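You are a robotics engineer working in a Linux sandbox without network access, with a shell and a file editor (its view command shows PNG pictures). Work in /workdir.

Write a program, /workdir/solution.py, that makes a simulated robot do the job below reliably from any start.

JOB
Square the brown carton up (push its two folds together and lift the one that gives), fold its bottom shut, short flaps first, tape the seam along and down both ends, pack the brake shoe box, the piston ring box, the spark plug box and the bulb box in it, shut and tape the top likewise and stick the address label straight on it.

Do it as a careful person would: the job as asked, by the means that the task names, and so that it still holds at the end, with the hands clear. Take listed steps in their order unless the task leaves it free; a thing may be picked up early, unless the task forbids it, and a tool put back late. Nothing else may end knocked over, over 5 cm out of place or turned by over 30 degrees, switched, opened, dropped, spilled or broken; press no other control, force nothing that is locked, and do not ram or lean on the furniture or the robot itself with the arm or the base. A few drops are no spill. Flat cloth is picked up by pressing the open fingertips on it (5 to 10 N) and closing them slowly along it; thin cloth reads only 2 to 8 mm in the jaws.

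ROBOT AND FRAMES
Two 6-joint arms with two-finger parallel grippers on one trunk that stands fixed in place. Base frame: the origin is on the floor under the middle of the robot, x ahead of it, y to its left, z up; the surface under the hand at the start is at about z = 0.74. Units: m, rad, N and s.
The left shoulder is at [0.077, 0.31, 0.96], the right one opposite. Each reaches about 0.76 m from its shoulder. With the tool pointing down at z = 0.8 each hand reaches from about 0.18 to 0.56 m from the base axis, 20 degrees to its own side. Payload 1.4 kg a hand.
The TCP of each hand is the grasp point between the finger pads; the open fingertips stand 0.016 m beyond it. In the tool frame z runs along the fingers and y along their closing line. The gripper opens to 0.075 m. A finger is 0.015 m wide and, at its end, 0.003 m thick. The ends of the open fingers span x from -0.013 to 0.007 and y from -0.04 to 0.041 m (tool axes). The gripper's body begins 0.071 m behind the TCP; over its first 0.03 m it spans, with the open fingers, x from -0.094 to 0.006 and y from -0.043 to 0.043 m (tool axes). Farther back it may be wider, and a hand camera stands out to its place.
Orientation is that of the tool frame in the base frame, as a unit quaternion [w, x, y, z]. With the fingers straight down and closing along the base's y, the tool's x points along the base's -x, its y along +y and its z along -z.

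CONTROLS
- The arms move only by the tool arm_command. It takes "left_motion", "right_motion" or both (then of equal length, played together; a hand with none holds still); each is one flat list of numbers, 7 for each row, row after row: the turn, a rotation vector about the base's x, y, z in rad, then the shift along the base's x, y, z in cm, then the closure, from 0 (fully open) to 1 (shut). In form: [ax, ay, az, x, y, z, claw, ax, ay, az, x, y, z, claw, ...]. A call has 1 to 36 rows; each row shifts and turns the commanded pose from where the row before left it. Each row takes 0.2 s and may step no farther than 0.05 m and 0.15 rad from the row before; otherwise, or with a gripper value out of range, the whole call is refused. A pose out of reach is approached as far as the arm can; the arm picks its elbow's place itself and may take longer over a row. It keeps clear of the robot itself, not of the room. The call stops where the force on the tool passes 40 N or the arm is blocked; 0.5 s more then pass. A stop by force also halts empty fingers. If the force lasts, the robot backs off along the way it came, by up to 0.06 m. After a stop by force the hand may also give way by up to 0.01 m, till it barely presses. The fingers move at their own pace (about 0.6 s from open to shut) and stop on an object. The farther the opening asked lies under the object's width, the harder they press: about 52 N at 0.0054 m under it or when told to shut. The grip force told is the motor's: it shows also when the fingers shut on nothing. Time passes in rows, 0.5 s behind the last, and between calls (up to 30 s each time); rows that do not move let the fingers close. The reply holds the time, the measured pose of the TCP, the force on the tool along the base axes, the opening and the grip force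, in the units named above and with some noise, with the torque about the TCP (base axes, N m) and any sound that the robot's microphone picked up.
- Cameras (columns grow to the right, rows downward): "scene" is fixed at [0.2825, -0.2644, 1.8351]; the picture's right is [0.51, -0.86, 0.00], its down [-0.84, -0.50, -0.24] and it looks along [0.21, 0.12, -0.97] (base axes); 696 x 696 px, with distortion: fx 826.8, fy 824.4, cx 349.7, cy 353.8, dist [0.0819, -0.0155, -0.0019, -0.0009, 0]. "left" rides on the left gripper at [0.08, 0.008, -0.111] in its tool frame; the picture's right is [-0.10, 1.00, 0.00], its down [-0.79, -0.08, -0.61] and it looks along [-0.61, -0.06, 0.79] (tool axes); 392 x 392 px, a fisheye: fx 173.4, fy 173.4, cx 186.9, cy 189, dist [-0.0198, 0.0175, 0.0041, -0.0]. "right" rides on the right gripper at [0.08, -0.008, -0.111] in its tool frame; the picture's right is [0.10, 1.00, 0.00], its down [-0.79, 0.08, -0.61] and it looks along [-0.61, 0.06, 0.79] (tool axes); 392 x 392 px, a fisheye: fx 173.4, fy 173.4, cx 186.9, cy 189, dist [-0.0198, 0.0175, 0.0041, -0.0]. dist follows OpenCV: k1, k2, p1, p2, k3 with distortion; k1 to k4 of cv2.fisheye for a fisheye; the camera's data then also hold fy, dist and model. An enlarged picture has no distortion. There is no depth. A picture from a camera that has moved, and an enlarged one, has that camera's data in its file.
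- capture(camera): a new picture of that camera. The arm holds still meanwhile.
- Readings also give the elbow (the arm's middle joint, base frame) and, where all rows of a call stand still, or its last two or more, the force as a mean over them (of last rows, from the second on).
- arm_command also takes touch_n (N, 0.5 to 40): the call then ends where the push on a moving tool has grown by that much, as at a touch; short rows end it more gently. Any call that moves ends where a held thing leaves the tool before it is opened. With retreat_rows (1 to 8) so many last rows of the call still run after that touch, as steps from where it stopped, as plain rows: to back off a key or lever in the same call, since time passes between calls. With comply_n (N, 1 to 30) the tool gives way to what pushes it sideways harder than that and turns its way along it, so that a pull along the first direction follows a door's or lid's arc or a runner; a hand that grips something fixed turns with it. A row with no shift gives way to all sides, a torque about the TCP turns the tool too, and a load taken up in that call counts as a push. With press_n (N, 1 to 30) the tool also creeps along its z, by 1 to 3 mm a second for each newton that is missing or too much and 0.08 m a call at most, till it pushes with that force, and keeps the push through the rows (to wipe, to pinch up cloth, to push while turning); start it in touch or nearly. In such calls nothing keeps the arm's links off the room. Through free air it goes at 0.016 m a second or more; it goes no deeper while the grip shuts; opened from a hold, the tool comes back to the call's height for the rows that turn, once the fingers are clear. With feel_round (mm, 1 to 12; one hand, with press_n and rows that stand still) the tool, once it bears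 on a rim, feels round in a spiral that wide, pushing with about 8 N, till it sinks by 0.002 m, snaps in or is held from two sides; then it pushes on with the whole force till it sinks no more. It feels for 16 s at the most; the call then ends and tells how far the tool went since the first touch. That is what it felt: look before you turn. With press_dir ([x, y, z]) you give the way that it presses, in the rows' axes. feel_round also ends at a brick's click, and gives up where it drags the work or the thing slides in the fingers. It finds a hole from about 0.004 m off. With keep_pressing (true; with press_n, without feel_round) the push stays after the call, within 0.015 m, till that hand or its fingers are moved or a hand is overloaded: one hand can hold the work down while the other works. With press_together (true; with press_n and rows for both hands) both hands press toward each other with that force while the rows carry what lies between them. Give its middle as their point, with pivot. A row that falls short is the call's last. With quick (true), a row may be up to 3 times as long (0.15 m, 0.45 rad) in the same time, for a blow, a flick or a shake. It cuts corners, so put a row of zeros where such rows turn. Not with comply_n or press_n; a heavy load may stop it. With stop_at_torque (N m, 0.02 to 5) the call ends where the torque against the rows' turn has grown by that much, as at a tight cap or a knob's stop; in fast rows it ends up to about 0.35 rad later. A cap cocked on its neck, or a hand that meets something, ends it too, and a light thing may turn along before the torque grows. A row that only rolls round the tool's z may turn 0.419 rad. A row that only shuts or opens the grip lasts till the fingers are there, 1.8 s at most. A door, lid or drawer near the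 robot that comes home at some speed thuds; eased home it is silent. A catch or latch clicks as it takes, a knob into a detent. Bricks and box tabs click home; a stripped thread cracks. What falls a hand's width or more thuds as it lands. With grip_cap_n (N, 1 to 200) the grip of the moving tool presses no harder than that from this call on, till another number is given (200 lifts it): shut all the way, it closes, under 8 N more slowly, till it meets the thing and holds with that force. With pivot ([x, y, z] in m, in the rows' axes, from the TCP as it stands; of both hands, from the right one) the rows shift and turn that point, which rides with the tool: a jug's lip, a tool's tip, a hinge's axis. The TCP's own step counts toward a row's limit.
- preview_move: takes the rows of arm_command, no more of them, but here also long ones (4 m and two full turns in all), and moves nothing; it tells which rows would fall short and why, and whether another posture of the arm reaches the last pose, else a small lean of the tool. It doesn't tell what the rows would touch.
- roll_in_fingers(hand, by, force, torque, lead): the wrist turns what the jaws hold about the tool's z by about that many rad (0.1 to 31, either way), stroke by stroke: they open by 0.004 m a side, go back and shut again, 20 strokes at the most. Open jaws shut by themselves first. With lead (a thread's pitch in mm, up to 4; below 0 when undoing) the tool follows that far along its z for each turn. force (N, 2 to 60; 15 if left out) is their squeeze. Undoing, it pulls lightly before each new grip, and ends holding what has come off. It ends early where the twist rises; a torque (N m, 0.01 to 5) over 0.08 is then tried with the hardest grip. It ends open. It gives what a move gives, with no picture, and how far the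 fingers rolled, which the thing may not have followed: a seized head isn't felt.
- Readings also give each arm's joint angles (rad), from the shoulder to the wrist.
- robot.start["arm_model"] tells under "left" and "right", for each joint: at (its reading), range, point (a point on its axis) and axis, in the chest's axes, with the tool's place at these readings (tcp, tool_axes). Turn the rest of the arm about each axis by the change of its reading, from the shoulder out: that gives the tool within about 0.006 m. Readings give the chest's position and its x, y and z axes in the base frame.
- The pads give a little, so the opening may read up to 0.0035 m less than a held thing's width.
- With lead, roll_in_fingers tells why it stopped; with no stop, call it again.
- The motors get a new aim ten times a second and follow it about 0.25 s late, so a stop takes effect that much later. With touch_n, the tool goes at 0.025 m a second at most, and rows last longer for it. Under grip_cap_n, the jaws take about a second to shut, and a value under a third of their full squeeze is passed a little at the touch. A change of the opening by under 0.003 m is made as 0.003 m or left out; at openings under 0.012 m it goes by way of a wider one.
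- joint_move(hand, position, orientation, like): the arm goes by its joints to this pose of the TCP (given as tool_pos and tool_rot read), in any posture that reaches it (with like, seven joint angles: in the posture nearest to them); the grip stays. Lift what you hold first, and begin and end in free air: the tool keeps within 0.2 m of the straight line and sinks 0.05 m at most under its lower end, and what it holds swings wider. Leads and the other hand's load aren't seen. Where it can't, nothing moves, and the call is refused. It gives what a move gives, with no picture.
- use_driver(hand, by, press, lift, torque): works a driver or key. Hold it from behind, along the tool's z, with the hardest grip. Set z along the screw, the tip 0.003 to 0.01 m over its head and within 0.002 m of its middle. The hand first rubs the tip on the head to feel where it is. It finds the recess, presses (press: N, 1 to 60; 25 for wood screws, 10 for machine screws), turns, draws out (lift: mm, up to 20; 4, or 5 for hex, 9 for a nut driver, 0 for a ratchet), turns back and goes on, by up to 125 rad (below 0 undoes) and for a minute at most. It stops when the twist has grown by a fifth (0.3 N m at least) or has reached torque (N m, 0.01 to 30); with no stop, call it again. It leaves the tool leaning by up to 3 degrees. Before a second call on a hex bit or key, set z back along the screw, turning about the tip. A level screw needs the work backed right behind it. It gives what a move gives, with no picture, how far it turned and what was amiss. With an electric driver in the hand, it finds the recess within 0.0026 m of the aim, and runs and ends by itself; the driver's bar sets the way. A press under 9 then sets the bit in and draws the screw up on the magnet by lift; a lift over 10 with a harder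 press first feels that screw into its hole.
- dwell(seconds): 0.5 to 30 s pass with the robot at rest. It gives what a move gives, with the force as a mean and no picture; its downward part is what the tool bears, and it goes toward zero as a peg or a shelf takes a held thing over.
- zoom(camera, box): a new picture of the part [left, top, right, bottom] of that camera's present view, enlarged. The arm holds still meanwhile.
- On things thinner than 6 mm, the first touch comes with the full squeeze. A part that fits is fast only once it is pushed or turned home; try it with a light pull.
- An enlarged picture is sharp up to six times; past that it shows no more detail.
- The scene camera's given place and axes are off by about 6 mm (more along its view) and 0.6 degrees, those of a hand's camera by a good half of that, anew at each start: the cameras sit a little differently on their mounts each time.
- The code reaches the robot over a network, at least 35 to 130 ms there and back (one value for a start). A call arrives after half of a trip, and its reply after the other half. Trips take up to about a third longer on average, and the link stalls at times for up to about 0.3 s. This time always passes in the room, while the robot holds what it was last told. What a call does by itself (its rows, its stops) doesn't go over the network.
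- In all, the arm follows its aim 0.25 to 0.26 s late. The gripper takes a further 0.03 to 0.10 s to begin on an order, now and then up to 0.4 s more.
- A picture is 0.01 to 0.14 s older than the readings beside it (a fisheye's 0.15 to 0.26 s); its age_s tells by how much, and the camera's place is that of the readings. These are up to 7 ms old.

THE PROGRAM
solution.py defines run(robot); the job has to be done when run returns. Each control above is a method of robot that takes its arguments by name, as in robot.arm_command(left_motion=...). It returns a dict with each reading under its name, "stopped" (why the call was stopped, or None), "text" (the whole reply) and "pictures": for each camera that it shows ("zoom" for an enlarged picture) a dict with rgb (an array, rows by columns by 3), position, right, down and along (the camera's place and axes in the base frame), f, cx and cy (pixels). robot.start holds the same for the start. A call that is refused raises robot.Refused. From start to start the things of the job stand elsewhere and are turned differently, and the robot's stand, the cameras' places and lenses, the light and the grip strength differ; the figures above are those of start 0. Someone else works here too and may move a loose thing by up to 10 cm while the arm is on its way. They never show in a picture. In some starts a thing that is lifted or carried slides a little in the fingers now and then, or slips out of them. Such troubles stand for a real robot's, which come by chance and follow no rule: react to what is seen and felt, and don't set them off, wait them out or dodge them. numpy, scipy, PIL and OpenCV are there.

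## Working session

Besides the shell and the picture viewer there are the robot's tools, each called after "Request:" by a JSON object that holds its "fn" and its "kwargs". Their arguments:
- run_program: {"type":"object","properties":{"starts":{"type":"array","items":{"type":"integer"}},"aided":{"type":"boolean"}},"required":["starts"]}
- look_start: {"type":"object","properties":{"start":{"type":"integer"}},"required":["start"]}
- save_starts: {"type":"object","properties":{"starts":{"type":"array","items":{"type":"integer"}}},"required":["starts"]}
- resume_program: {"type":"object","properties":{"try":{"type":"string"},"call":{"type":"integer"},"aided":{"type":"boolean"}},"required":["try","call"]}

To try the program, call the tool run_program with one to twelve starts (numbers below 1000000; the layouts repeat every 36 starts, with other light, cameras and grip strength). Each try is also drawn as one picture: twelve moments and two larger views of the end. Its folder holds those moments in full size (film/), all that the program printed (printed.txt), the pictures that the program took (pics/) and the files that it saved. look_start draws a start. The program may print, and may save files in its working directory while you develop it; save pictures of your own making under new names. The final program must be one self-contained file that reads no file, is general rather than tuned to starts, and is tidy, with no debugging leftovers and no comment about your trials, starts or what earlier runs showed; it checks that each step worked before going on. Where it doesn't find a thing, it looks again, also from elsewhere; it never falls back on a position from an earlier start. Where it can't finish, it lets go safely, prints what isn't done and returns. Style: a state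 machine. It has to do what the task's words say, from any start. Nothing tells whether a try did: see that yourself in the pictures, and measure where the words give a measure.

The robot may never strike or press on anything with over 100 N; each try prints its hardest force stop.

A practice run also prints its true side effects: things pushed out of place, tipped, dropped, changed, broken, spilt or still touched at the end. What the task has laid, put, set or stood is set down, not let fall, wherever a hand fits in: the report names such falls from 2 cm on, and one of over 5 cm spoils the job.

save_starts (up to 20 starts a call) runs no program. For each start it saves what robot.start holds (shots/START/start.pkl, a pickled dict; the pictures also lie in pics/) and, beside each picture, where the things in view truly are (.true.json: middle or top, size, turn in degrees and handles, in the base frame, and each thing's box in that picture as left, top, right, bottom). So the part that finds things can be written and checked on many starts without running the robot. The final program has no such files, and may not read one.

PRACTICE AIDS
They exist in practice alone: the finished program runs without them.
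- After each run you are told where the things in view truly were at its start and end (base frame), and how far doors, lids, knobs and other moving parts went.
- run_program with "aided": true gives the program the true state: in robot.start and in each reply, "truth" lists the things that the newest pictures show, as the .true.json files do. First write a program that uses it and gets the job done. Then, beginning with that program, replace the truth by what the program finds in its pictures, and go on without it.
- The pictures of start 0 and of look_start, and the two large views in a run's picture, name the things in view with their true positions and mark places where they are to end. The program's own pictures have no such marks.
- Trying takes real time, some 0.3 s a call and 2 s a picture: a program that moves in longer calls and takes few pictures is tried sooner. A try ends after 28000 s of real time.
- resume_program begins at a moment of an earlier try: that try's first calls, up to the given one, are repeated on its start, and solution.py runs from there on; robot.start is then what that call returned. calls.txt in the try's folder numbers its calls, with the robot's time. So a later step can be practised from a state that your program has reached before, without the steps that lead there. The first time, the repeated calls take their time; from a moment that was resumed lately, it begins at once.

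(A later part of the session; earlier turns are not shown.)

```bash
cd /workdir && cat dev.py && cat lg.py && cat tr.sh && ls runs/106_start0 && cat lk.py && cat sh.py
```

```text
from job import *
import pickle,glob,os,sys,io,cv2
np.set_printoptions(precision=3,suppress=True,linewidth=170)
def print(*a):
    with open('out.txt','a') as f: f.write(' '.join(str(x).replace('array','').replace('np.float64','') for x in a)+'\n')
import time; T0=time.time()
def mm(v): return np.round(np.asarray(v)*1000).astype(int)
def project(pic,P):
    d=np.atleast_2d(P)-pic['position']; x=d@pic['right'];y=d@pic['down'];z=d@pic['along']
    m=pic.get('model'); fy=pic.get('fy',pic['f'])
    if m=='fisheye':
        r=np.hypot(x,y)+1e-12; t=np.arctan2(r,z); k=pic['dist']; td=t*(1+k[0]*t**2+k[1]*t**4+k[2]*t**6+k[3]*t**8); a,b=x/r*td,y/r*td
    else:
        a,b=x/z,y/z
        if m=='radial':
            k1,k2,p1,p2,k3=pic['dist']; r2=a*a+b*b; g=1+k1*r2+k2*r2*r2+k3*r2**3
            a,b=a*g+2*p1*a*b+p2*(r2+2*a*a),b*g+p1*(r2+2*b*b)+2*p2*a*b
    return np.column_stack([pic['cx']+pic['f']*a,pic['cy']+fy*b])
def _make(name):
    c=globals()[name]; return c.__new__(c)
class Pk(pickle.Pickler):
    def persistent_id(s,o):
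        if type(o).__name__ in ('Aim','Block','Box','Tube','Grasp'): return (type(o).__name__,vars(o))
class Un(pickle.Unpickler):
    def persistent_load(s,p): o=_make(p[0]); o.__dict__.update(p[1]); return o
def records(f):
    with open(f,'rb') as fh:
        while fh.peek(1): yield Un(fh).load()
class Dev(Arms):
    def __init__(s,robot):
        s.errs=[]; s.T={}; s.n=0; s.cam=robot.start.get('pictures',{}).get('scene'); s.seen=[]; s.quiet=True; s.job=None; s.saved=None; s.eye_saved=None; s.watch=None
        super().__init__(robot); s.n=0
        if s.clock>0:
            best=[]
            for f in sorted(glob.glob('/workdir/runs/*/log2.pkl'),key=lambda f:int(f[14:-9].split('_')[0]))[::-1][:40]:
                for e in records(f):
                    if abs(e['t']-s.clock)<31: best.append((np.abs(np.array(e['q'])-[h.q for h in s.hands]).max()+0.01*abs(e['t']-s.clock),-len(best),f,e))
            d,_,f,e=min(best); print('resumed',f[14:-9],e['n'],e['job']['state'],'dt %.2f d %.3f'%(e['t']-s.clock,d))
            s.T={**e['T'],**s.T}; s.saved=e['job']; s.source=f; s.n=e['n']; s.cam=e['cam']; s.eye_saved=e.get('eye')
            for h,d in zip(s.hands,e.get('flaws',())): h.offsets,h.base,h.stance=d
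            for h,d in zip(s.hands,e['h']): h.sent,h.sense,h.trim,h.load,h.aim,h.carried=d
    def read(s,r):
        s.n+=1
        if 'clock' in r: s.clock=r['clock']
        if 'left_force' in r: s.last=r
        if r.get('stopped'): print('  #%d'%s.n,r['stopped'][:60],s.F(s.left).round(),s.F(s.right).round())
        for p in r.get('pictures',{}).values(): s.picture=p
        for t in r.get('truth',[]): s.T[t['name'].replace('brown carton ','')]=t
        s.seen=[t['name'].replace('brown carton ','') for t in r.get('truth',[])]
        extra=[l for l in r.get('text','').split('\n') if 'sound' in l or 'heard' in l or 'thud' in l or 'out of reach' in l]
        extra=[l for l in extra if 'rip' not in l]
        if extra: print('  #%d'%s.n,*extra)
        return super().read(r)
    def log(s):
        with open('log2.pkl','ab') as f:
            Pk(f).dump(dict(t=s.clock,n=s.n,F=[s.F(h) for h in s.hands],w=[h.width for h in s.hands],T=s.T,seen=s.seen,job={k:(v[0].name,*v[1:]) if k=='held' and v else v for k,v in vars(s.job).items() if k not in ('arms','eye','left','right','hands','view')},flaws=[(h.offsets,h.base,h.stance) for h in s.hands],q=[h.q for h in s.hands],cam=s.cam and {k:v for k,v in s.cam.items() if k!='rgb'},
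                eye=s.job.eye.memory(),h=[(h.sent,h.sense,h.trim,h.load,h.aim,h.carried) for h in s.hands]))
    def play(s,commands,**o):
        for h,c in commands.items():
            q=np.array([x[0] for x in c]); ov=np.maximum(JOINT_LOW-q,q-JOINT_HIGH).max(0)
            if ov.max()>0.03: print('  #%d !limit'%(s.n+1),h.name,np.round(np.degrees(np.maximum(ov,0))))
        try: super().play(commands,**o)
        finally:
            s.log()
            if not s.quiet: s.show(*commands)
    def F(s,h): return np.array(s.last[h.name+'_force'])
    def show(s,*hs):
        print('#%d'%s.n,*['%s%s e%s F%s%s'%(h.name[0],mm(h.point(h.aim.at)),mm(h.point(h.aim.at)-h.aim.point),np.round(s.F(h)).astype(int),' w%.1f'%(h.width*1000) if 0.0005<h.width<0.074 else '') for h in hs],s.watch(s) if s.watch else '')
    def snap(s,cam='scene'):
        p=s.read(s.robot.capture(camera=cam))['pictures'][cam]
        if cam=='scene': s.cam=p
        s.log(); return p
    def wait(s,t): s.read(s.robot.dwell(seconds=t)); s.log()
    def look(s,P,half=0.2,cam='scene'):
        if cam=='scene':
            if s.cam is None: s.snap()
            c=s.cam
        else:
            h=getattr(s,cam); R=h.R; sg=h.side
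            c=dict(position=h.point(vec(.08,.008*sg,-.111)),right=R@[-.1*sg,1,0],down=R@[-.79,-.08*sg,-.61],along=R@[-.61,-.06*sg,.79],f=173.4,cx=190,cy=190,model='fisheye',dist=[0,0,0,0])
        u,v=project(c,P)[0]; W=696 if cam=='scene' else 392
        a=min(W/2,half*c['f']/norm(np.array(P)-c['position'])); u=np.clip(u,a,W-a); v=np.clip(v,a,W-a)
        r=s.read(s.robot.zoom(camera=cam,box=[int(u-a),int(v-a),int(u+a),int(v+a)]))['pictures']['zoom']; s.log(); return r
def cpose(b):
    """middle of the front wall, carton axes (u,t,n), opening angle"""
    th=[b.T[n]['now'] if n!='back wall' else 180-b.T[n]['now'] for n in ('left wall','right wall','back wall') if n in b.seen] or [b.T['left wall']['now']]
    t=th[0]; e=vec(cos(t),0,sin(t)); m=vec(-sin(t),0,cos(t)); A=vec(-.12,0,.00175); B=A+.24*X
    M={'brown carton':('centre',0*X),'left wall':('centre',A+.085*e+.00175*m),'right wall':('centre',B+.085*e-.00175*m),'back wall':('centre',A+.17*e+.12*X+.00175*Z)}
    for s,nm in ((-1,'bottom'),(1,'top')):
        M['front %s flap'%nm]=('pivot',s*.0507*Y); M['back %s flap'%nm]=('pivot',M['back wall'][1]+s*.0507*Y)
        for k in ('left','right'): M['%s %s flap'%(k,nm)]=('pivot',M[k+' wall'][1]+s*.0468*Y)
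    ns=[n for n in M if n in b.seen]
    if len(ns)<3: ns=[n for n in M if n in b.T]
    P=np.array([M[n][1] for n in ns]); Q=np.array([b.T[n][M[n][0]] for n in ns])
    R=Rotation.align_vectors(Q-Q.mean(0),P-P.mean(0))[0].as_matrix()
    return Q.mean(0)-R@P.mean(0),R,t
def cmid(b):
    O,R,t=cpose(b); return O+R@vec(.085*cos(t),0,.00175+.085*sin(t)),R
def cs(b):
    O,R,t=cpose(b); return ' '.join(['C',str(mm(cmid(b)[0])),'y%.0f p%.0f'%(bearing(R[:,0])+90,np.degrees(np.arccos(np.clip(-R[2,1],-1,1))))+(' r%.0f'%np.degrees(np.arcsin(R[2,0])) if abs(R[2,0])>0.03 else '')+(' th%.0f'%t if abs(t-89)>3 else ''),' '.join('%s=%d%s'%(''.join(w[0] for w in n.split()[:2]),t['now'],'' if n in b.seen else '?') for n,t in sorted(b.T.items()) if 'flap' in n and abs(t['now'])>2.5 and not (b.job.strokes>0 and 'bottom' in n and t['now']>87))])
def true_carton(b,guess=None):
    O,R,t=cpose(b); c=cmid(b)[0]
    if abs(R[2,1])<0.7:
        f=R[:,1]*np.sign(R[0,1]); return Tube(O if R[2,2]>0 and t<80 or t>100 else c-(0.085*cos(t)*R[:,0]*np.sign(R[2,2])),bearing(f),t if t>2.5 else 0,b.job.strokes>0)
    up='bottom' if R[2,1]<0 else 'top'; n=R[:,2]; want=heading(guess.yaw if guess else 0); sg=np.sign(n@want)
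    yaw=bearing(n*sg); yaw=yaw if guess is None else guess.yaw+wrap(yaw-guess.yaw)
    B=Box(c,yaw,UPSIDE_DOWN if up=='bottom' else UPRIGHT)
    lr=('left','right') if R[:,0]@B.a<0 else ('right','left'); nf=('front','back') if sg>0 else ('back','front')
    for k,nm in zip(SIDES,lr+nf): B.angle[k]=b.T['%s %s flap'%(nm,up)]['now']
    return B
def true_block(t): return Block(t['centre'],t['size'],rot(Z,t['yaw']))
def true_label(b):
    t=b.T['address label']; return Block(t['centre'],LABEL,rot(Z,t['yaw']+90))
class DevEye(Eye):
    def __init__(s,b):
        if b.saved: b.robot.start['pictures']={'scene':b.cam or next(records(b.source.replace('log2','looks')))['pic']}
        super().__init__(b); b.cam={k:v for k,v in b.robot.start['pictures']['scene'].items() if k!='rgb'}
    def memory(s): return dict(mounts=s.mounts,edges=s.edges)
    def keep(s,what,view,**k):
        b=s.arms
        with open('looks.pkl','ab') as f: Pk(f).dump(dict(what=what,n=b.n,pic=view.pic,hand=view.taken[1] and view.taken[1].name,state=b.job.state,T=b.T,seen=b.seen,mounts=s.mounts,edges=s.edges,
            flaws=[(h.offsets,h.base,h.stance) for h in b.hands],q=[h.q for h in b.hands],w=[h.width for h in b.hands],carried=[h.carried for h in b.hands],**k))
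    def label_near(s,view,label):
        r=super().label_near(view,label); t=s.arms.T.get('address label')
        print(' #%d label'%s.arms.n,r and mm(r.centre),r and t and 'e%s %.0f'%(mm(r.centre-t['centre']),wrap(place_of(r)[2]-t['yaw']-90,180))); return r
    def view(s,hand=None,around=None):
        v=super().view(hand,around); v.pic=dict(s.arms.picture); v.pic['rgb']=cv2.imencode('.png',v.pic['rgb'])[1]; s.keep('view',v); s.arms.log(); return v
    def calibrate(s,views,things):
        super().calibrate(views,things); x,res=s.report; s.off=np.r_[np.mean([p[:2]-s.arms.T[k]['centre'][:2] for k,p in zip(things,x[42:].reshape(-1,3)) if k in s.arms.T] or [(0,0)],0),0]
        print('  cal',list(things)[-2:],len(things),'n%d worst %.1f'%(len(res),max(np.median(abs(r)) for r in res)),'off',mm(s.off[:2]),'edges',mm(s.edges))
    def carton(s,view,*g):
        c=super().carton(view,*g); b=s.arms
        with open('fits.pkl','ab') as f: Pk(f).dump(dict(n=b.n,guesses=g,found=c))
        t=''
        if c and 'left wall' in b.T:
            r=true_carton(b,c); t='e%s %.0f %s'%(mm(c.c-r.c)[:2],c.yaw-r.yaw,cs(b))
        print(' #%d'%b.n,c and '%s%s y%.0f %s'%(type(c).__name__[0],mm(c.c[:2]),c.yaw,'%.0f'%c.angle if isinstance(c,Tube) else '/'.join('%.0f'%a for a in c.angle.values())),'q%.1f %.1f'%s.quality,t); return c
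    def gun(s,view):
        g=super().gun(view); t=s.arms.T.get('red tape gun')
        if view.taken[1]: print(' #%d gun'%s.arms.n,g and mm(g.centre[:2]),g and t and 'e%s %.0f'%(mm(g.centre-t['centre'])[:2],wrap(place_of(g)[2]-t['yaw'])))
        return g
class DevJob(Job):
    def __getattribute__(s,name):
        if name!='state' and name==object.__getattribute__(s,'__dict__').get('state'):
            b=s.arms; print('==',name,'#%d'%b.n,'t%.0f'%b.clock,'r%.0f'%((time.time()-T0)/60)); b.quiet=name not in s.loud; b.watch=cs if 'left wall' in b.T else None; b.log()
            if name==s.until and s.strokes>=s.after or s.setbacks>s.most: raise StopIteration
        return object.__getattribute__(s,name)
def start(robot,eye=None):
    b=Dev(robot); j=b.job=DevJob(b,DevEye(b))
    if b.saved:
        vars(j).update(b.saved)
        if j.__dict__.get('held'): j.held=(getattr(b,j.held[0]),*j.held[1:])
    if b.eye_saved: vars(j.eye).update(b.eye_saved)
    return b,j
def steps(b,j,until=None,loud=(),after=0,most=9):
    import traceback
    j.until,j.loud,j.after,j.most=until,loud,after,most
    try: j.run(); b.log(); print('== end #%d t%.0f'%(b.n,b.clock))
    except StopIteration: pass
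    except Exception: print('#%d'%b.n,traceback.format_exc()[-700:])
def gun_true(b):
    g=b.T['red tape gun']; G=b.right.R@TAPE_GRIP.T
    a=unit(G@[-.093,-.018,0]); t=unit(np.array(g['handles'][0])-g['centre']); G=turned(np.cross(a,t))@G
    return np.array(g['centre']),G
def gs(b):
    B=true_carton(b,b.job.carton); c,G=gun_true(b); p=c+G@ROLLER-B.c-CARD*Z
    return 'roller %s lean %.0f side %.0f %.0f'%(mm([p@B.a,p@B.f,p[2]]),48-np.degrees(np.arctan2(-G[2,0],-G[:,0]@B.a)),np.degrees(np.arcsin(G[2,2])),np.degrees(np.arcsin(G[:,2]@B.a)))+('' if 'red tape gun' in b.seen else '(old)')
def first_state(): pass
"""lg.py RUN START first last [hands] [thing]"""
import sys; sys.path.insert(0,'/workdir/tmp')
from off import *
run,st,a,b=sys.argv[1],int(sys.argv[2]),int(sys.argv[3]),int(sys.argv[4]); hs=sys.argv[5] if len(sys.argv)>5 else 'lr'; done=set()
for l in logs(run,st):
    if not a<=l['n']<=b or l['n'] in done: continue
    done.add(l['n']); out=[]
    for i,name in enumerate(('left','right')):
        if name[0] not in hs: continue
        h=Hand(name); h.offsets,h.base,h.stance=l['flaws'][i]; h.q=l['q'][i]; aim=l['h'][i][4]
        out.append('%s%s e%s p%s%s'%(name[0],mm(h.point(aim.at)),mm(h.point(aim.at)-aim.point),np.round(aim.push).astype(int) if norm(aim.push) else '',' F%s w%.0f'%(np.round(l['F'][i]).astype(int),1000*l['w'][i]) if 'F' in l else ''))
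    class B: T=l['T']; seen=l['seen']; job=type('J',(),{'strokes':l['job']['strokes']})
    if len(sys.argv)>6: t=[t for n,t in B.T.items() if sys.argv[6] in n][0]; x='%s %.0f t%s'%(mm(t['centre']),t['yaw'],t.get('tilt'))
    else: x=cs(B) if 'left wall' in B.T else ''
    print(('#%d '%l['n']+' '.join(out)+' '+x).replace('  ',' ').replace('  ',' ').replace('[ ','['))
#!/bin/bash
# setbacks of each start of a run, with the call before
for d in runs/$1_start*; do echo "-- ${d#*start} $(grep '^==' $d/out.txt | tail -1 | cut -c4-)"; awk -v W=${2:-60} '/^ *#[0-9]+/{n=$1} /^==/{n=$3} /^[a-z_]+: |Error|Not done: the label/{m=substr($0,1,W); if(m==p){c++} else {if(p)printf "%s%s; ",p,(c?" x"c+1:""); printf "%s ",n; p=m;c=0}} END{if(p)printf "%s%s\n",p,(c?" x"c+1:"")}' $d/out.txt | sed 's/the //g'; done
calls.txt
film
film.png
fits.pkl
log2.pkl
looks.pkl
out.txt
pics
printed.txt
solution.py
"""lk.py SIZE COLS RUN:START:n,n,n ... : montage of recorded looks with the fitted carton"""
import sys; sys.path.insert(0,'/workdir/tmp')
from off import *
ims=[]
for arg in sys.argv[3:]:
    run,st,ns=arg.split(':'); d='/workdir/runs/%s_start%s'%(run,st); ns=[int(n) for n in ns.split(',')]
    fits={f['n']:f for f in records(d+'/fits.pkl')} if os.path.exists(d+'/fits.pkl') else {}
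    rs=list(records(d+'/looks.pkl'))
    for n in ns:
        r=min(rs,key=lambda r:abs(r['n']-n)); e,v=restore(int(st),r); f=fits.get(r['n'])
        im=draw(v,f['found'].blocks() if f and f['found'] else [],k=1 if v.shape[0]>500 else 2); cv2.putText(im,'%s #%d'%(st,r['n']),(10,30),0,1,(255,255,255),2); ims.append(im)
sheet(ims,int(sys.argv[2]),int(sys.argv[1]))
import sys,glob,cv2,numpy as np
run,size,cols=sys.argv[1],int(sys.argv[2]),int(sys.argv[3]); fs=sorted(glob.glob('/workdir/runs/%s_start*/pics/*.png'%run))
lo=int(sys.argv[4]) if len(sys.argv)>4 else 0; hi=int(sys.argv[5]) if len(sys.argv)>5 else 9999
fs=[f for f in fs if lo<=int(f.split('/')[-1][:3].strip('_'))<=hi]; ims=[]
for f in fs:
    im=cv2.resize(cv2.imread(f),(size,size),interpolation=cv2.INTER_AREA); cv2.putText(im,f.split('/')[-1][:-4],(3,14),0,0.45,(0,255,255),1); ims.append(im)
while len(ims)%cols: ims.append(ims[0]*0)
cv2.imwrite('/workdir/tmp/a.png',np.vstack([np.hstack(ims[i:i+cols]) for i in range(0,len(ims),cols)]))
```

```bash
cd /workdir && for s in 0 14; do echo "=== $s"; cut -c1-190 runs/106_start$s/out.txt | grep -v '!limit' | head -90; done
```

```text
=== 0
== calibrate #0 t0 r0
 #3 T[ 458 -178] y20 2 q0.9 1.0 e[10  9] 1 C [ 476 -267  747] y19 p90 th2 
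 #60 T[ 458 -178] y20 2 q0.9 1.0 e[10  9] 1 C [ 476 -267  747] y19 p90 th2 
  cal ['label', 'carton'] 6 n19 worst 0.7 off [-5  5] edges [314 416]
== survey #60 t106 r5
 #61 T[ 446 -184] y20 2 q0.9 1.0 e[-3  3] 1 C [ 476 -267  747] y19 p90 th2 
== clear #61 t106 r6
== square #104 t216 r9
 #105 T[ 446 -186] y20 2 q0.7 1.0 e[-3  1] 1 C [ 476 -267  747] y19 p90 th2 
 #108 T[ 446 -185] y19 2 q0.8 1.0 e[-2  1] 0 C [ 476 -267  747] y19 p90 th2 
  #116 stopped in row 2 (right hand): the force on the tool passed  [-1.  0.  0.] [ 6. -3.  3.]
square: a move was cut short: stopped in row 2 (right hand): the force on the tool passed its limit at 41 N (the readings are from after the
 #123 T[ 449 -184] y19 2 q0.7 1.0 e[-2  1] 0 C [ 478 -266  747] y18 p90 th2 
== square #123 t251 r9
 #124 T[ 449 -184] y19 2 q0.7 1.0 e[-2  1] 0 C [ 478 -266  747] y18 p90 th2 
 #127 T[ 445 -177] y20 2 q0.7 1.0 e[-2  7] -0 C [ 477 -263  748] y21 p90 r-2 th2 
 #154 T[ 485 -223] y-1 88 q0.7 1.0 e[-3  2] 1 C [ 488 -229  828] y-2 p90 
== stand #154 t319 r11
 #158 T[ 485 -223] y-1 88 q0.7 1.0 e[-3  3] 1 C [ 488 -229  829] y-2 p90 
 #166 B[ 409 -101] y15 3/-3/3/0 q0.4 0.9 e[-4  8] 0 C [ 413 -109  876] y15 p0 th85 
== short_flaps #166 t359 r12
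 #169 B[ 409 -101] y15 3/-3/3/0 q0.4 0.9 e[-4  7] 0 C [ 413 -109  876] y15 p0 th85 
 #183 B[ 411 -100] y17 74/70/2/-2 q0.4 1.0 e[-3  4] -0 C [ 414 -104  876] y17 p0 lb=76? rb=74
== long_flaps #183 t406 r13
 #186 B[ 408 -100] y16 72/70/2/-16 q0.7 0.9 e[-6  3] -1 C [ 414 -103  876] y17 p0 lb=76 rb=74
== tape #207 t464 r15
 #208 B[438 -80] y23 90/90/90/90 q0.5 0.9 e[-4  7] 1 C [442 -87 874] y23 p1 bb=33 bt=17 fb=90 ft=-9 lb=90 rb=90
tape: the left hand is not on the seam
 #215 B[442 -84] y19 90/90/90/90 q0.7 0.9 e[-6  3] -1 C [448 -87 876] y21 p0 bb=33? bt=17? fb=53 lb=88? rb=87
== tape #215 t478 r15
== long_flaps #215 t478 r15
 #216 B[445 -82] y21 90/90/51/33 q0.5 1.0 e[-3  6] 0 C [448 -87 876] y21 p0 bb=33? bt=17? fb=53 lb=88? rb=87
 #218 B[445 -81] y21 90/90/51/33 q0.5 1.0 e[-4  6] 0 C [448 -87 876] y21 p0 bb=33 bt=7 fb=53 lb=88 rb=87
== tape #236 t519 r17
 #237 B[466 -90] y21 90/90/90/90 q0.4 0.9 e[-3  5] 0 C [469 -95 879] y21 p3 bb=33 bt=5 fb=76 ft=10 lb=89 rb=88
tape: the left hand is not on the seam
 #244 B[482 -83] y22 90/90/90/90 q0.8 1.0 e[-5  5] -0 C [487 -88 876] y22 p1 bb=33? bt=6? fb=49 lb=88? rb=87?
== tape #244 t533 r17
== long_flaps #244 t533 r17
 #245 B[483 -84] y22 88/74/48/33 q0.6 1.0 e[-4  5] -0 C [487 -88 876] y22 p1 bb=33? bt=6? fb=49 lb=88? rb=87?
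 #247 B[483 -83] y22 92/76/48/33 q0.6 1.0 e[-3  5] 0 C [486 -89 876] y21 p0 bb=33 bt=6 fb=49 lb=88 rb=87
== tape #265 t576 r18
 #266 B[531 -82] y22 90/90/90/90 q0.7 1.0 e[-3  6] 0 C [534 -88 876] y22 p0 bb=33 bt=10 fb=90 ft=-2 lb=90 rb=90
tape: the left hand is not on the seam
 #273 B[536 -81] y18 90/90/90/90 q0.8 1.0 e[-1  4] 1 C [537 -84 876] y17 p2 bb=33? bt=12? fb=52? lb=88? rb=87?
== tape #273 t590 r19
== long_flaps #273 t590 r19
 #274 B[537 -80] y19 86/86/50/33 q0.7 1.0 e[0 4] 2 C [537 -84 876] y17 p2 bb=33? bt=12? fb=52? lb=88? rb=87?
 #276 B[537 -80] y19 86/84/50/33 q0.7 1.0 e[-3  5] 0 C [540 -85 876] y19 p0 bb=33 bt=7 fb=52 lb=88 rb=87
== tape #294 t632 r20
 #295 B[566 -70] y16 90/90/90/90 q0.7 0.9 e[-3  5] 0 C [569 -75 876] y16 p0 bb=28 bt=3 fb=90 ft=8 lb=90 rb=90
tape: the left hand is not on the seam
 #302 B[575 -68] y16 90/90/90/90 q0.9 1.0 e[-3  5] 0 C [577 -73 876] y16 p0 bb=28? bt=5? fb=52? lb=87? rb=87?
== tape #302 t646 r21
== long_flaps #302 t646 r21
 #303 B[575 -68] y16 84/81/50/28 q0.8 1.0 e[-3  5] 0 C [577 -73 876] y16 p0 bb=28? bt=5? fb=52? lb=87? rb=87?
 #305 B[574 -68] y16 82/81/50/28 q0.8 1.0 e[-3  5] 0 C [577 -72 876] y16 p0 bb=28 bt=5 fb=52 lb=87 rb=87
== tape #323 t692 r22
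 #324 B[596 -86] y16 90/90/90/90 q0.7 1.0 e[-5  6] -1 C [601 -93 876] y17 p0 bb=87 bt=8 fb=90 lb=90 rb=90?
tape: the left hand is not on the seam
 #331 B[595 -87] y16 90/90/90/90 q0.7 1.0 e[-4  5] -0 C [599 -92 876] y16 p1 bb=51? bt=7? fb=53? lb=88? rb=90?
== tape #331 t706 r22
== long_flaps #331 t706 r22
 #332 B[596 -86] y17 88/72/51/51 q0.5 1.0 e[-3  6] 1 C [599 -92 876] y16 p1 bb=51? bt=7? fb=53? lb=88? rb=90?
 #334 B[596 -86] y17 90/70/54/51 q0.6 1.0 e[-4  7] 0 C [600 -93 876] y16 p0 bb=51 bt=7 fb=53 lb=88 rb=88
  #348 stopped in row 5 (left hand): the force on the tool passed i [-0.  3.  1.] [-1. -1.  6.]
long_flaps: a move was cut short: stopped in row 5 (left hand): the force on the tool passed its limit at 40 N (the readings are from after the 
 #355 B[613 -68] y21 90/90/90/51 q0.6 1.0 e[-4  9] 1 C [617 -78 876] y20 p0 bb=51? bt=10? fb=53? lb=88? rb=88?
== long_flaps #355 t756 r24
 #356 B[613 -68] y21 90/70/50/51 q0.6 1.0 e[-4  9] 1 C [617 -78 876] y20 p0 bb=51? bt=10? fb=53? lb=88? rb=88?
 #358 B[613 -68] y21 90/70/50/51 q0.6 1.0 e[-4  8] 0 C [617 -76 876] y20 p0 bb=51 bt=6 fb=53 lb=88 rb=88
  #372 right hand out of reach, approached as far as the arm can: row 4 (row 4: the arm would meet the other arm; short by 0.005 m and 0.017 rad)
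long_flaps: the right hand does not get to its aim
 #380 B[645 -38] y19 90/90/90/51 q0.5 0.9 e[-4 10] 1 C [649 -48 876] y18 p1 bb=51? bt=8? fb=53? ft=6? lb=88? rb=88?
== long_flaps #380 t806 r25
 #382 B[650 -40] y17 84/99/46/52 q0.3 0.9 e[1 8] -1 C [649 -48 876] y18 p1 bb=51? bt=8? fb=53? ft=6? lb=88? rb=88?
 #384 B[653 -38] y17 87/99/39/57 q0.3 0.9 e[4 7] -2 C [649 -45 876] y19 p0 bb=51 bt=8? fb=53 ft=6 lb=88 rb=88
long_flaps: the near flap is not in the hand
  #389 right hand out of reach, approached as far as the arm can: row 3 (row 3: the arm would meet the robot's body; short by 0.007 m and 0.017 rad)
 #397 B[648 -61] y24 82/99/48/51 q0.6 0.9 e[-1  2] 1 C [649 -63 876] y23 p1 bb=50? bt=6? fb=52? ft=5? lb=87? rb=87?
== long_flaps #397 t839 r26
 #399 B[648 -61] y24 86/99/48/51 q0.6 0.9 e[-3  5] 0 C [651 -66 876] y23 p0 bb=50 bt=6 fb=52 ft=5 lb=87 rb=87
  #406 stopped in row 3 (left hand): the held thing left the tool;  [-0.  1.  1.] [0. 0. 0.]
long_flaps: a move was cut short: stopped in row 3 (left hand): the held thing left the tool; the commanded pose is now the measured one
  #412 right hand out of reach, approached as far as the arm can: row 7 (row 7: joint 4 at its end (1 is at the shoulder); short by 0.011 m and 0.017 rad)
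 #420 B[661 -28] y24 90/90/90/52 q0.5 0.9 e[-2  8] -2 C [664 -36 876] y26 p2 bb=51? bt=6? fb=51? ft=5? lb=88? rb=88?
== long_flaps #420 t884 r27
=== 14
== calibrate #0 t0 r0
 #3 T[ 513 -122] y17 2 q0.9 1.0 e[-3  8] 0 C [ 540 -211  747] y16 p90 th2 
 #60 T[ 513 -122] y17 2 q0.9 1.0 e[-3  8] 0 C [ 540 -211  747] y16 p90 th2 
  cal ['label', 'carton'] 6 n19 worst 0.6 off [-13   3] edges [304 512]
== survey #60 t107 r6
 #61 T[ 504 -129] y16 2 q0.9 1.0 e[-12   1] 0 C [ 540 -211  747] y16 p90 th2 
== clear #61 t107 r6
== square #114 t226 r9
 #115 T[ 504 -131] y16 2 q0.7 1.0 e[-11  -1] 0 C [ 540 -211  746] y16 p89 th2 
  #117 stopped in row 17 (right hand): the force on the tool passed [-0.  0. -0.] [ 4. -1.  0.]
square: a move was cut short: stopped in row 17 (right hand): the force on the tool passed its limit at 40 N (the readings are from after th
  #123 right hand out of reach, approached as far as the arm can: row 2 (row 2: joint 4 at its end (1 is at the shoulder); short by 0.012 m and 0.017 rad)
 #131 T[ 512 -132] y18 2 q0.7 1.0 e[-12  -2] 0 C [ 550 -211  746] y17 p87 th2 
== square #131 t260 r9
 #132 T[ 512 -132] y18 2 q0.7 1.0 e[-12  -1] 0 C [ 550 -211  746] y17 p87 th2 
 #135 T[ 523 -128] y18 2 q0.7 1.0 e[-14   0] 0 C [ 563 -209  748] y18 p90 r-2 th2 
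  #136 stopped in row 5 (right hand): the force on the tool passed  [-1.  0. -2.] [ 8. -3. -2.]
square: a move was cut short: stopped in row 5 (right hand): the force on the tool passed its limit at 40 N (the readings are from after the
 #143 T[ 533 -131] y19 2 q0.6 1.0 e[-12  -1] 0 C [ 572 -211  747] y19 p90 th2 
== square #143 t288 r10
 #144 T[ 533 -132] y19 2 q0.7 1.0 e[-12  -2] 0 C [ 572 -210  746] y19 p88 th2 
 #147 T[ 536 -124] y19 2 q0.7 1.0 e[-11   1] -0 C [ 575 -205  748] y19 p90 r-2 th2 
square: the carton does not open
 #171 T[615 -79] y4 2 q0.7 1.0 e[-12  -1] 0 C [ 633 -163  747] y4 p90 th2 
== square #171 t345 r11
 #172 T[615 -79] y4 2 q0.7 1.0 e[-12  -1] 0 C [ 633 -163  747] y4 p90 th2 
 #175 T[615 -79] y4 2 q0.7 1.0 e[-12  -1] 0 C [ 633 -163  747] y4 p90 th2 
 #202 T[ 471 -179] y5 89 q0.8 1.0 e[-13  13] 0 C [ 484 -188  828] y5 p90 th93 
== stand #202 t415 r13
 #206 T[ 471 -177] y5 89 q0.8 1.0 e[-13  14] -0 C [ 484 -187  828] y5 p90 th93 
 #214 B[ 397 -121] y14 9/0/2/0 q0.4 0.9 e[-13   3] -0 C [ 410 -123  876] y14 p0 
== short_flaps #214 t456 r14
 #217 B[ 398 -121] y14 9/0/2/0 q0.4 0.9 e[-13   2] -0 C [ 410 -123  876] y14 p0 
 #231 B[ 401 -122] y15 72/70/-2/-2 q0.6 1.0 e[-12   1] -0 C [ 413 -122  876] y15 p0 lb=77? rb=73
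== long_flaps #231 t505 r15
 #234 B[ 404 -121] y15 72/70/-4/4 q0.8 1.0 e[-9  1] -1 C [ 413 -122  876] y15 p0 lb=77 rb=73
== tape #255 t562 r17
 #256 B[308 -98] y4 90/90/90/90 q0.4 0.7 e[-16   0] 2 C [324 -99 873] y2 p2 th92 bb=-6 fb=27 lb=80 lt=-8 rb=88
tape: the left hand is not on the seam
 #263 B[320 -94] y3 90/90/90/90 q0.5 0.8 e[-7  1] 2 C [327 -95 873] y1 p2 th92 fb=27 lb=80? lt=-8? rb=88
== tape #263 t577 r17
== long_flaps #263 t577 r17
 #264 B[313 -94] y1 80/78/24/0 q0.4 0.9 e[-14   1] 0 C [327 -95 873] y1 p2 th92 fb=27 lb=80? lt=-8? rb=88
 #267 B[313 -95] y1 76/78/24/0 q0.5 0.9 e[-14   0] 0 C [326 -95 873] y1 p2 th92 fb=27 lb=80 lt=-8 rb=88
  #281 left hand out of reach, approached as far as the arm can: row 1 (row 1: the arm would meet the other arm; short by 0.018 m and 0.052 rad)
long_flaps: the left hand does not get to its aim
 #289 B[320 -96] y-1 90/90/90/-2 q0.5 0.9 e[-20   1] 0 C [339 -96 873] y-1 p2 fb=52 lb=87? lt=-9? rb=87
== long_flaps #289 t642 r19
 #290 B[325 -95] y-1 86/86/51/6 q0.6 0.9 e[-14   1] 0 C [339 -96 873] y-1 p2 fb=52 lb=87? lt=-9? rb=87
 #292 B[332 -96] y-1 86/86/45/10 q0.6 1.0 e[-8  1] 0 C [340 -96 873] y-1 p2 fb=52 lb=87 lt=-9 rb=87
  #302 left hand out of reach, approached as far as the arm can: row 4 (row 4: the arm would meet the other arm; short by 0.004 m and 0.017 rad)
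long_flaps: the left hand does not get to its aim
 #310 B[371 -55] y-24 90/90/90/6 q0.3 1.0 e[-11   3] 0 C [382 -58 876] y-24 p0 fb=52? lb=86? rb=88 rt=-12
== long_flaps #310 t690 r20
 #311 B[371 -55] y-24 82/81/51/6 q0.4 1.0 e[-11   3] 0 C [382 -58 876] y-24 p0 fb=52? lb=86? rb=88 rt=-12
 #313 B[370 -56] y-24 81/81/51/6 q0.4 1.0 e[-12   2] 0 C [383 -58 876] y-24 p0 fb=52 lb=86 rb=88 rt=-12?
long_flaps: the near flap is not in the hand
 #322 B[361 -80] y-28 81/81/50/-2 q0.4 1.0 e[-10   1] 2 C [372 -80 876] y-30 p0 fb=52? lb=86? rb=88 rt=-12
== long_flaps #322 t718 r21
 #324 B[360 -79] y-29 81/81/51/-2 q0.5 0.9 e[-11   1] 1 C [372 -80 876] y-30 p0 fb=52 lb=86 rb=88 rt=-12?
long_flaps: the near flap is not in the hand
 #333 B[ 347 -103] y-33 81/81/51/-2 q0.5 1.0 e[-11   1] 0 C [ 358 -104  876] y-33 p0 fb=52 lb=86? rb=88 rt=-12
== long_flaps #333 t746 r21
```

```bash
cd /workdir && python3 lg.py 106 0 186 208 | cut -c1-200; echo; python3 lg.py 106 14 234 256 | cut -c1-200
```

```text
#186 l[283 23 1002] e[-2 0 -2] p F[0 2 2] w40 r[435 -79 983] e[-6 -1 -11] p F[-6 0 -2] w0 C [414 -103 876] y17 p0 lb=76 rb=74
#187 l[295 -25 971] e[-5 4 -6] p F[0 3 -2] w40 r[435 -78 984] e[-6 0 -10] p F[-5 -1 -1] w0 C [414 -103 876] y17 p0 lb=76 rb=74
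#188 l[298 -27 974] e[-2 2 -3] p F[-3 3 0] w3 r[435 -78 984] e[-6 0 -10] p F[-5 -1 -1] w0 C [414 -103 877] y17 p0 lb=76 rb=74
#189 l[299 -27 975] e[-1 2 -2] p F[-3 4 0] w3 r[446 -74 923] e[5 4 -1] p[0 0 -2] F[1 1 5] w0 C [416 -103 877] y17 p0 bb=-3 lb=84 rb=95
#190 l[340 -17 955] e[1 0 -2] p[0 0 -3] F[-4 0 2] w3 r[448 -73 923] e[8 5 -1] p[0 0 -2] F[1 0 4] w0 C [420 -104 876] y17 p0 bt=3 fb=52 lb=87 rb=96
#191 l[339 -17 955] e[1 0 -3] p[0 0 -3] F[-4 0 2] w3 r[438 -76 993] e[-3 2 -12] p F[0 1 -1] w0 C [419 -104 877] y17 p0 bt=3? fb=53 lb=87 rb=87
#192 l[344 -14 942] e[-1 1 -3] p[0 0 -3] F[1 0 5] w3 r[436 -78 993] e[-5 1 -12] p F[-1 1 -2] w0 C [418 -105 876] y17 p0 fb=70 lb=88 rb=88
#193 l[344 -14 941] e[-2 1 -3] p[0 0 -3] F[0 0 3] w3 r[384 -138 981] e[-7 -1 -12] p F[3 1 1] w50 C [418 -105 876] y17 p0 fb=71 lb=88 rb=88
#194 l[346 -12 940] e[0 3 -4] p[0 0 -3] F[3 -2 3] w3 r[385 -138 941] e[-6 -1 -12] p[2 1 -6] F[-3 -1 12] w50 C [422 -103 876] y18 p0 fb=72 lb=89 rb=88
#195 l[346 -11 944] e[1 4 -5] p F[0 -1 -4] w16 r[387 -137 939] e[-4 0 -13] p[2 1 -6] F[-2 -1 8] w50 C [424 -102 876] y18 p0 fb=75 lb=89 rb=88
#196 l[363 52 956] e[7 -2 -2] p F[-1 -1 -2] w16 r[389 -136 940] e[-2 1 -12] p[2 1 -6] F[-2 -1 9] w50 C [426 -101 876] y18 p0 fb=73 ft=-2 lb=89 rb=88
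#197 l[356 54 954] e[0 1 -4] p F[0 -1 -2] w16 r[387 -136 920] e[-9 0 -13] p[0 0 -18] F[-2 -1 22] w50 C [429 -100 876] y18 p0 fb=90 ft=-4 lb=90 rb=90
#198 l[495 19 977] e[-14 7 -14] p F[3 -1 0] w75 r[388 -136 920] e[-8 0 -14] p[0 0 -18] F[-1 -1 23] w50 C [429 -100 876] y18 p0 fb=90 ft=-4 lb=90 rb=90
#199 l[469 0 981] e[7 3 -9] p[-4 -1 -1] F[11 -1 -1] w63 r[389 -137 924] e[-6 -1 -10] p[4 1 -18] F[-6 -3 22] w50 C [426 -101 876] y18 p0 bb=12 fb=90 lb=90 rb=90
#200 l[456 3 981] e[5 9 -7] p[-4 -1 -2] F[11 -2 0] w54 r[385 -135 926] e[-9 0 -7] p[4 1 -18] F[-5 -2 20] w50 C [421 -99 876] y21 p0 bb=14 fb=90 lb=90 rb=90
#201 l[444 4 979] e[2 13 -4] p[-5 -1 -3] F[11 0 1] w46 r[383 -137 924] e[-12 -1 -10] p[5 1 -18] F[-10 -4 22] w50 C [417 -98 876] y23 p0 bb=18 fb=90 ft=6 lb=90 rb=90
#202 l[433 -1 975] e[3 11 -1] p[-5 -1 -5] F[10 1 4] w46 r[383 -136 923] e[-14 0 -10] p[5 1 -18] F[-10 -4 22] w50 C [417 -97 876] y23 p0 bb=32 fb=90 ft=6 lb=90 rb=90
#203 l[396 -24 956] e[-24 -8 -7] p[-4 -1 -7] F[7 0 3] w45 r[389 -133 923] e[-11 3 -10] p[4 1 -18] F[-7 -3 19] w50 C [423 -94 876] y23 p0 bb=72 fb=90 lb=90 rb=90
#204 l[364 -23 930] e[-48 -5 -18] p[-2 -1 -9] F[0 0 8] w45 r[396 -130 926] e[-2 7 -8] p[2 1 -18] F[-1 2 17] w50 C [432 -90 876] y23 p0 bb=33 fb=90 ft=-3 lb=90 rb=90
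#205 l[350 -25 928] e[-40 6 -5] p[0 0 -16] F[-8 2 18] w51 r[401 -125 923] e[14 11 2] p[0 0 -18] F[4 2 15] w50 C [441 -87 874] y23 p1 bb=33 fb=90 ft=-9 lb=90 rb=90
#206 l[351 -24 928] e[-39 7 -5] p[0 0 -16] F[-7 2 19] w51 r[383 -137 963] e[-5 -1 -7] p F[0 0 -2] w50 C [442 -87 874] y23 p1 bb=33 fb=90 ft=-9 lb=90 rb=90
#207 l[352 -25 928] e[-38 6 -5] p[0 0 -16] F[-6 3 20] w51 r[217 -501 994] e[-3 -1 -6] p F[1 -2 2] w50 C [442 -87 874] y23 p1 bb=33 bt=17 fb=90 ft=-9 lb=90 rb=90
#208 l[352 -25 928] e[-38 6 -5] p[0 0 -16] F[-6 3 20] w51 r[217 -501 994] e[-3 -1 -6] p F[1 -2 2] w50 C [442 -87 874] y23 p1 bb=33 bt=17 fb=90 ft=-9 lb=90 rb=90

#234 l[279 5 1011] e[3 1 7] p F[0 1 2] w40 r[456 -107 1016] e[24 -6 21] p F[-7 0 -4] w0 C [413 -122 876] y15 p0 lb=77 rb=73
#235 l[291 -45 982] e[1 3 4] p F[-2 3 -2] w40 r[455 -104 1019] e[23 -3 25] p F[-8 0 -3] w0 C [413 -122 876] y15 p0 lb=77 rb=73
#236 l[294 -47 985] e[4 1 8] p F[-3 2 0] w2 r[455 -104 1019] e[23 -3 25] p F[-7 0 -2] w0 C [416 -122 876] y15 p0 fb=-2 lb=77 rb=73
#237 l[295 -48 986] e[5 0 9] p F[-2 2 0] w2 r[473 -97 983] e[41 4 59] p[0 0 -2] F[1 -1 16] w0 C [417 -123 877] y15 p0 bb=-14 fb=-3 lb=77 rb=73
#238 l[371 -38 1000] e[39 -1 43] p[0 0 -3] F[-6 6 13] w12 r[470 -102 952] e[38 -1 28] p[0 0 -2] F[3 0 8] w0 C [461 -118 885] y16 p11 bt=12 fb=13 lb=78 lt=-2 rb=79
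#239 l[380 -41 1012] e[48 -4 54] p[0 0 -3] F[0 4 10] w4 r[452 -107 1041] e[20 -6 37] p F[-5 -2 -2] w0 C [453 -135 899] y13 p18 r3 bt=8 fb=13 lb=78 rb=79
#240 l[387 -37 1010] e[48 -2 65] p[0 0 -3] F[3 3 16] w5 r[450 -107 1042] e[18 -6 38] p F[-5 -1 -4] w0 C [443 -152 913] y7 p24 r11 bt=8 fb=14 lb=79 lt=-24 rb=80
#241 l[357 -38 1005] e[18 -3 60] p[0 0 -3] F[-1 0 13] w6 r[412 -167 1023] e[32 -9 31] p F[6 0 3] w50 C [386 -162 913] y-5 p21 r11 bt=6 fb=22 lb=82 lt=-18 rb=83
#242 l[335 -34 961] e[-3 1 16] p[0 0 -3] F[-1 -1 4] w3 r[395 -170 956] e[15 -12 4] p[2 1 -6] F[1 0 1] w50 C [369 -138 883] y-1 p6 bt=5 fb=62 lb=89 lt=-8 rb=87
#243 l[336 -32 966] e[-3 3 18] p F[-3 0 -1] w16 r[395 -170 956] e[15 -12 4] p[2 1 -6] F[1 0 2] w50 C [369 -137 884] y-2 p6 bt=6 fb=55 lb=89 lt=-8 rb=86
#244 l[363 33 971] e[11 0 13] p F[-1 -2 0] w16 r[395 -170 956] e[15 -12 4] p[2 1 -6] F[1 0 2] w50 C [380 -72 880] y-18 p2 fb=48 lb=88 lt=-8 rb=85
#245 l[358 34 968] e[6 1 10] p F[0 -2 0] w17 r[370 -175 922] e[-15 -18 -12] p[0 0 -18] F[1 1 12] w50 C [374 -70 878] y-20 p2 bb=-4 fb=50 lb=88 lt=-8 rb=95
#246 l[495 -6 981] e[-8 8 -9] p F[3 -2 -1] w75 r[368 -178 920] e[-17 -20 -14] p[0 0 -18] F[1 2 11] w50 C [373 -73 878] y-20 p3 r-2 bb=-5 fb=29 lb=87 lt=-8 rb=98
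#247 l[447 -24 989] e[-7 2 -1] p[-4 -1 -1] F[4 0 4] w63 r[376 -187 919] e[-10 -31 -15] p[4 1 -18] F[-6 -3 6] w50 C [344 -92 879] y-5 p3 r-3 bb=-4 bt=4 fb=28 lb=87 lt=-8 rb=102
#248 l[425 -32 979] e[-19 -3 -8] p[-4 -1 -2] F[6 -3 1] w53 r[375 -179 919] e[-7 -30 -15] p[4 1 -18] F[-5 -3 7] w50 C [334 -92 874] y0 p2 bb=-3 bt=4 fb=28 lb=87 lt=-8 rb=99
#249 l[419 -31 970] e[-16 1 -13] p[-5 -1 -3] F[5 -4 0] w45 r[371 -179 920] e[-8 -32 -14] p[5 1 -18] F[3 0 6] w50 C [329 -94 873] y1 p2 bb=-3 bt=3 fb=28 lb=87 lt=-8 rb=98
#250 l[419 -32 963] e[-4 3 -12] p[-5 -1 -5] F[6 -3 2] w45 r[371 -178 920] e[-7 -34 -14] p[5 1 -18] F[1 -2 5] w50 C [329 -94 873] y1 p2 bb=-3 bt=2 fb=28 lb=87 lt=-8 rb=98
#251 l[414 -31 954] e[2 7 -8] p[-4 -1 -7] F[6 -4 2] w45 r[370 -176 919] e[-7 -33 -15] p[4 1 -18] F[0 -2 4] w50 C [327 -93 873] y2 p2 bb=-2 fb=28 lb=87 lt=-8 rb=98
#252 l[415 -33 955] e[10 7 6] p[-2 -1 -9] F[1 0 10] w45 r[368 -175 919] e[-9 -32 -15] p[2 1 -18] F[3 -2 6] w50 C [327 -93 873] y2 p2 bb=-2 fb=28 lb=87 lt=-8 rb=98
#253 l[390 -34 944] e[8 18 11] p[0 0 -16] F[-3 2 19] w52 r[365 -181 920] e[-5 -5 -2] p[0 0 -18] F[3 5 10] w50 C [326 -96 873] y2 p2 bb=-4 fb=28 lb=84 lt=-8 rb=97
#254 l[391 -33 943] e[9 19 10] p[0 0 -16] F[-2 2 19] w52 r[384 -179 991] e[14 -4 19] p F[0 1 -3] w50 C [324 -99 873] y2 p2 th92 bb=-6 fb=27 lb=80 lt=-8 rb=88
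#255 l[392 -33 943] e[9 19 10] p[0 0 -16] F[-3 4 19] w52 r[235 -509 1021] e[15 -9 21] p F[1 -2 2] w50 C [324 -99 873] y2 p2 th92 bb=-6 fb=27 lb=80 lt=-8 rb=88
#256 l[392 -33 943] e[9 19 10] p[0 0 -16] F[-3 4 19] w52 r[235 -509 1021] e[15 -9 21] p F[1 -2 2] w50 C [324 -99 873] y2 p2 th92 bb=-6 fb=27 lb=80 lt=-8 rb=88
```

```bash
cd /workdir && for s in 2 9 11 17 21 23; do echo "=== $s"; grep -n -A3 '== long_flaps' runs/106_start$s/out.txt | head -5 | cut -c1-170; done
```

```text
=== 2
18:== long_flaps #187 t393 r13
19- #190 B[ 405 -109] y15 68/74/12/3 q0.5 1.0 e[ -6 -10] -4 C [411 -99 876] y19 p0 lb=77 rb=73
20-== tape #211 t446 r14
21- #212 B[415 -99] y23 90/90/90/90 q0.8 1.0 e[ 1 -8] -0 C [414 -91 876] y23 p0 bb=90 bt=6 fb=87 lb=90 rb=90
=== 9
18:== long_flaps #164 t387 r13
19- #167 B[ 375 -121] y17 81/72/0/10 q0.6 0.9 e[-8  1] -0 C [ 383 -122  876] y17 p0 lb=76 rb=70
20-== tape #188 t444 r15
21- #189 B[ 373 -117] y21 90/90/90/90 q0.6 0.9 e[-10   0] 1 C [ 383 -117  876] y21 p0 bb=90 bt=4 fb=88 lb=90 rb=90
=== 11
19:== long_flaps #162 t378 r13
20- #165 B[ 378 -125] y15 64/70/2/2 q0.6 1.0 e[-6 -6] -0 C [ 383 -119  876] y15 p0 lb=78 rb=70
21-== tape #186 t435 r14
22- #187 B[ 383 -118] y19 90/90/90/90 q0.8 0.9 e[-5 -4] 0 C [ 388 -114  876] y19 p0 bb=90 bt=6 fb=87 ft=-3 lb=90 rb=90
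=== 17
25:== long_flaps #194 t430 r14
26- #197 B[ 372 -115] y16 72/70/0/3 q0.6 1.0 e[-15   2] 0 C [ 387 -116  876] y16 p0 lb=78 rb=72
27-== tape #218 t488 r15
28- #219 B[ 373 -106] y20 90/90/90/90 q0.7 1.0 e[-15   2] -1 C [ 388 -108  876] y21 p0 bb=90 bt=6 fb=86 ft=-3 lb=90 rb=90
=== 21
24:== long_flaps #198 t448 r14
25- #201 B[ 381 -135] y15 80/80/-3/2 q0.7 1.0 e[-2  9] -0 C [ 382 -144  876] y15 p0 lb=76 rb=71
26-== tape #222 t510 r16
27- #223 B[ 379 -134] y20 90/90/90/90 q0.5 1.0 e[-4  6] -1 C [ 383 -139  876] y20 p0 bb=90 fb=88 ft=4 lb=90 rb=90
--
=== 23
19:== long_flaps #229 t491 r15
20- #232 B[ 370 -129] y24 69/74/-2/-2 q0.6 0.9 e[-6 -3] -0 C [ 377 -126  876] y24 p0 lb=77 rb=72
21-== tape #253 t549 r17
22- #254 B[ 395 -116] y24 90/90/90/90 q0.6 0.9 e[-9 -2] -0 C [ 403 -114  873] y24 p1 bb=33 bt=17 fb=90 ft=-12 lb=90 rb=90
--
```

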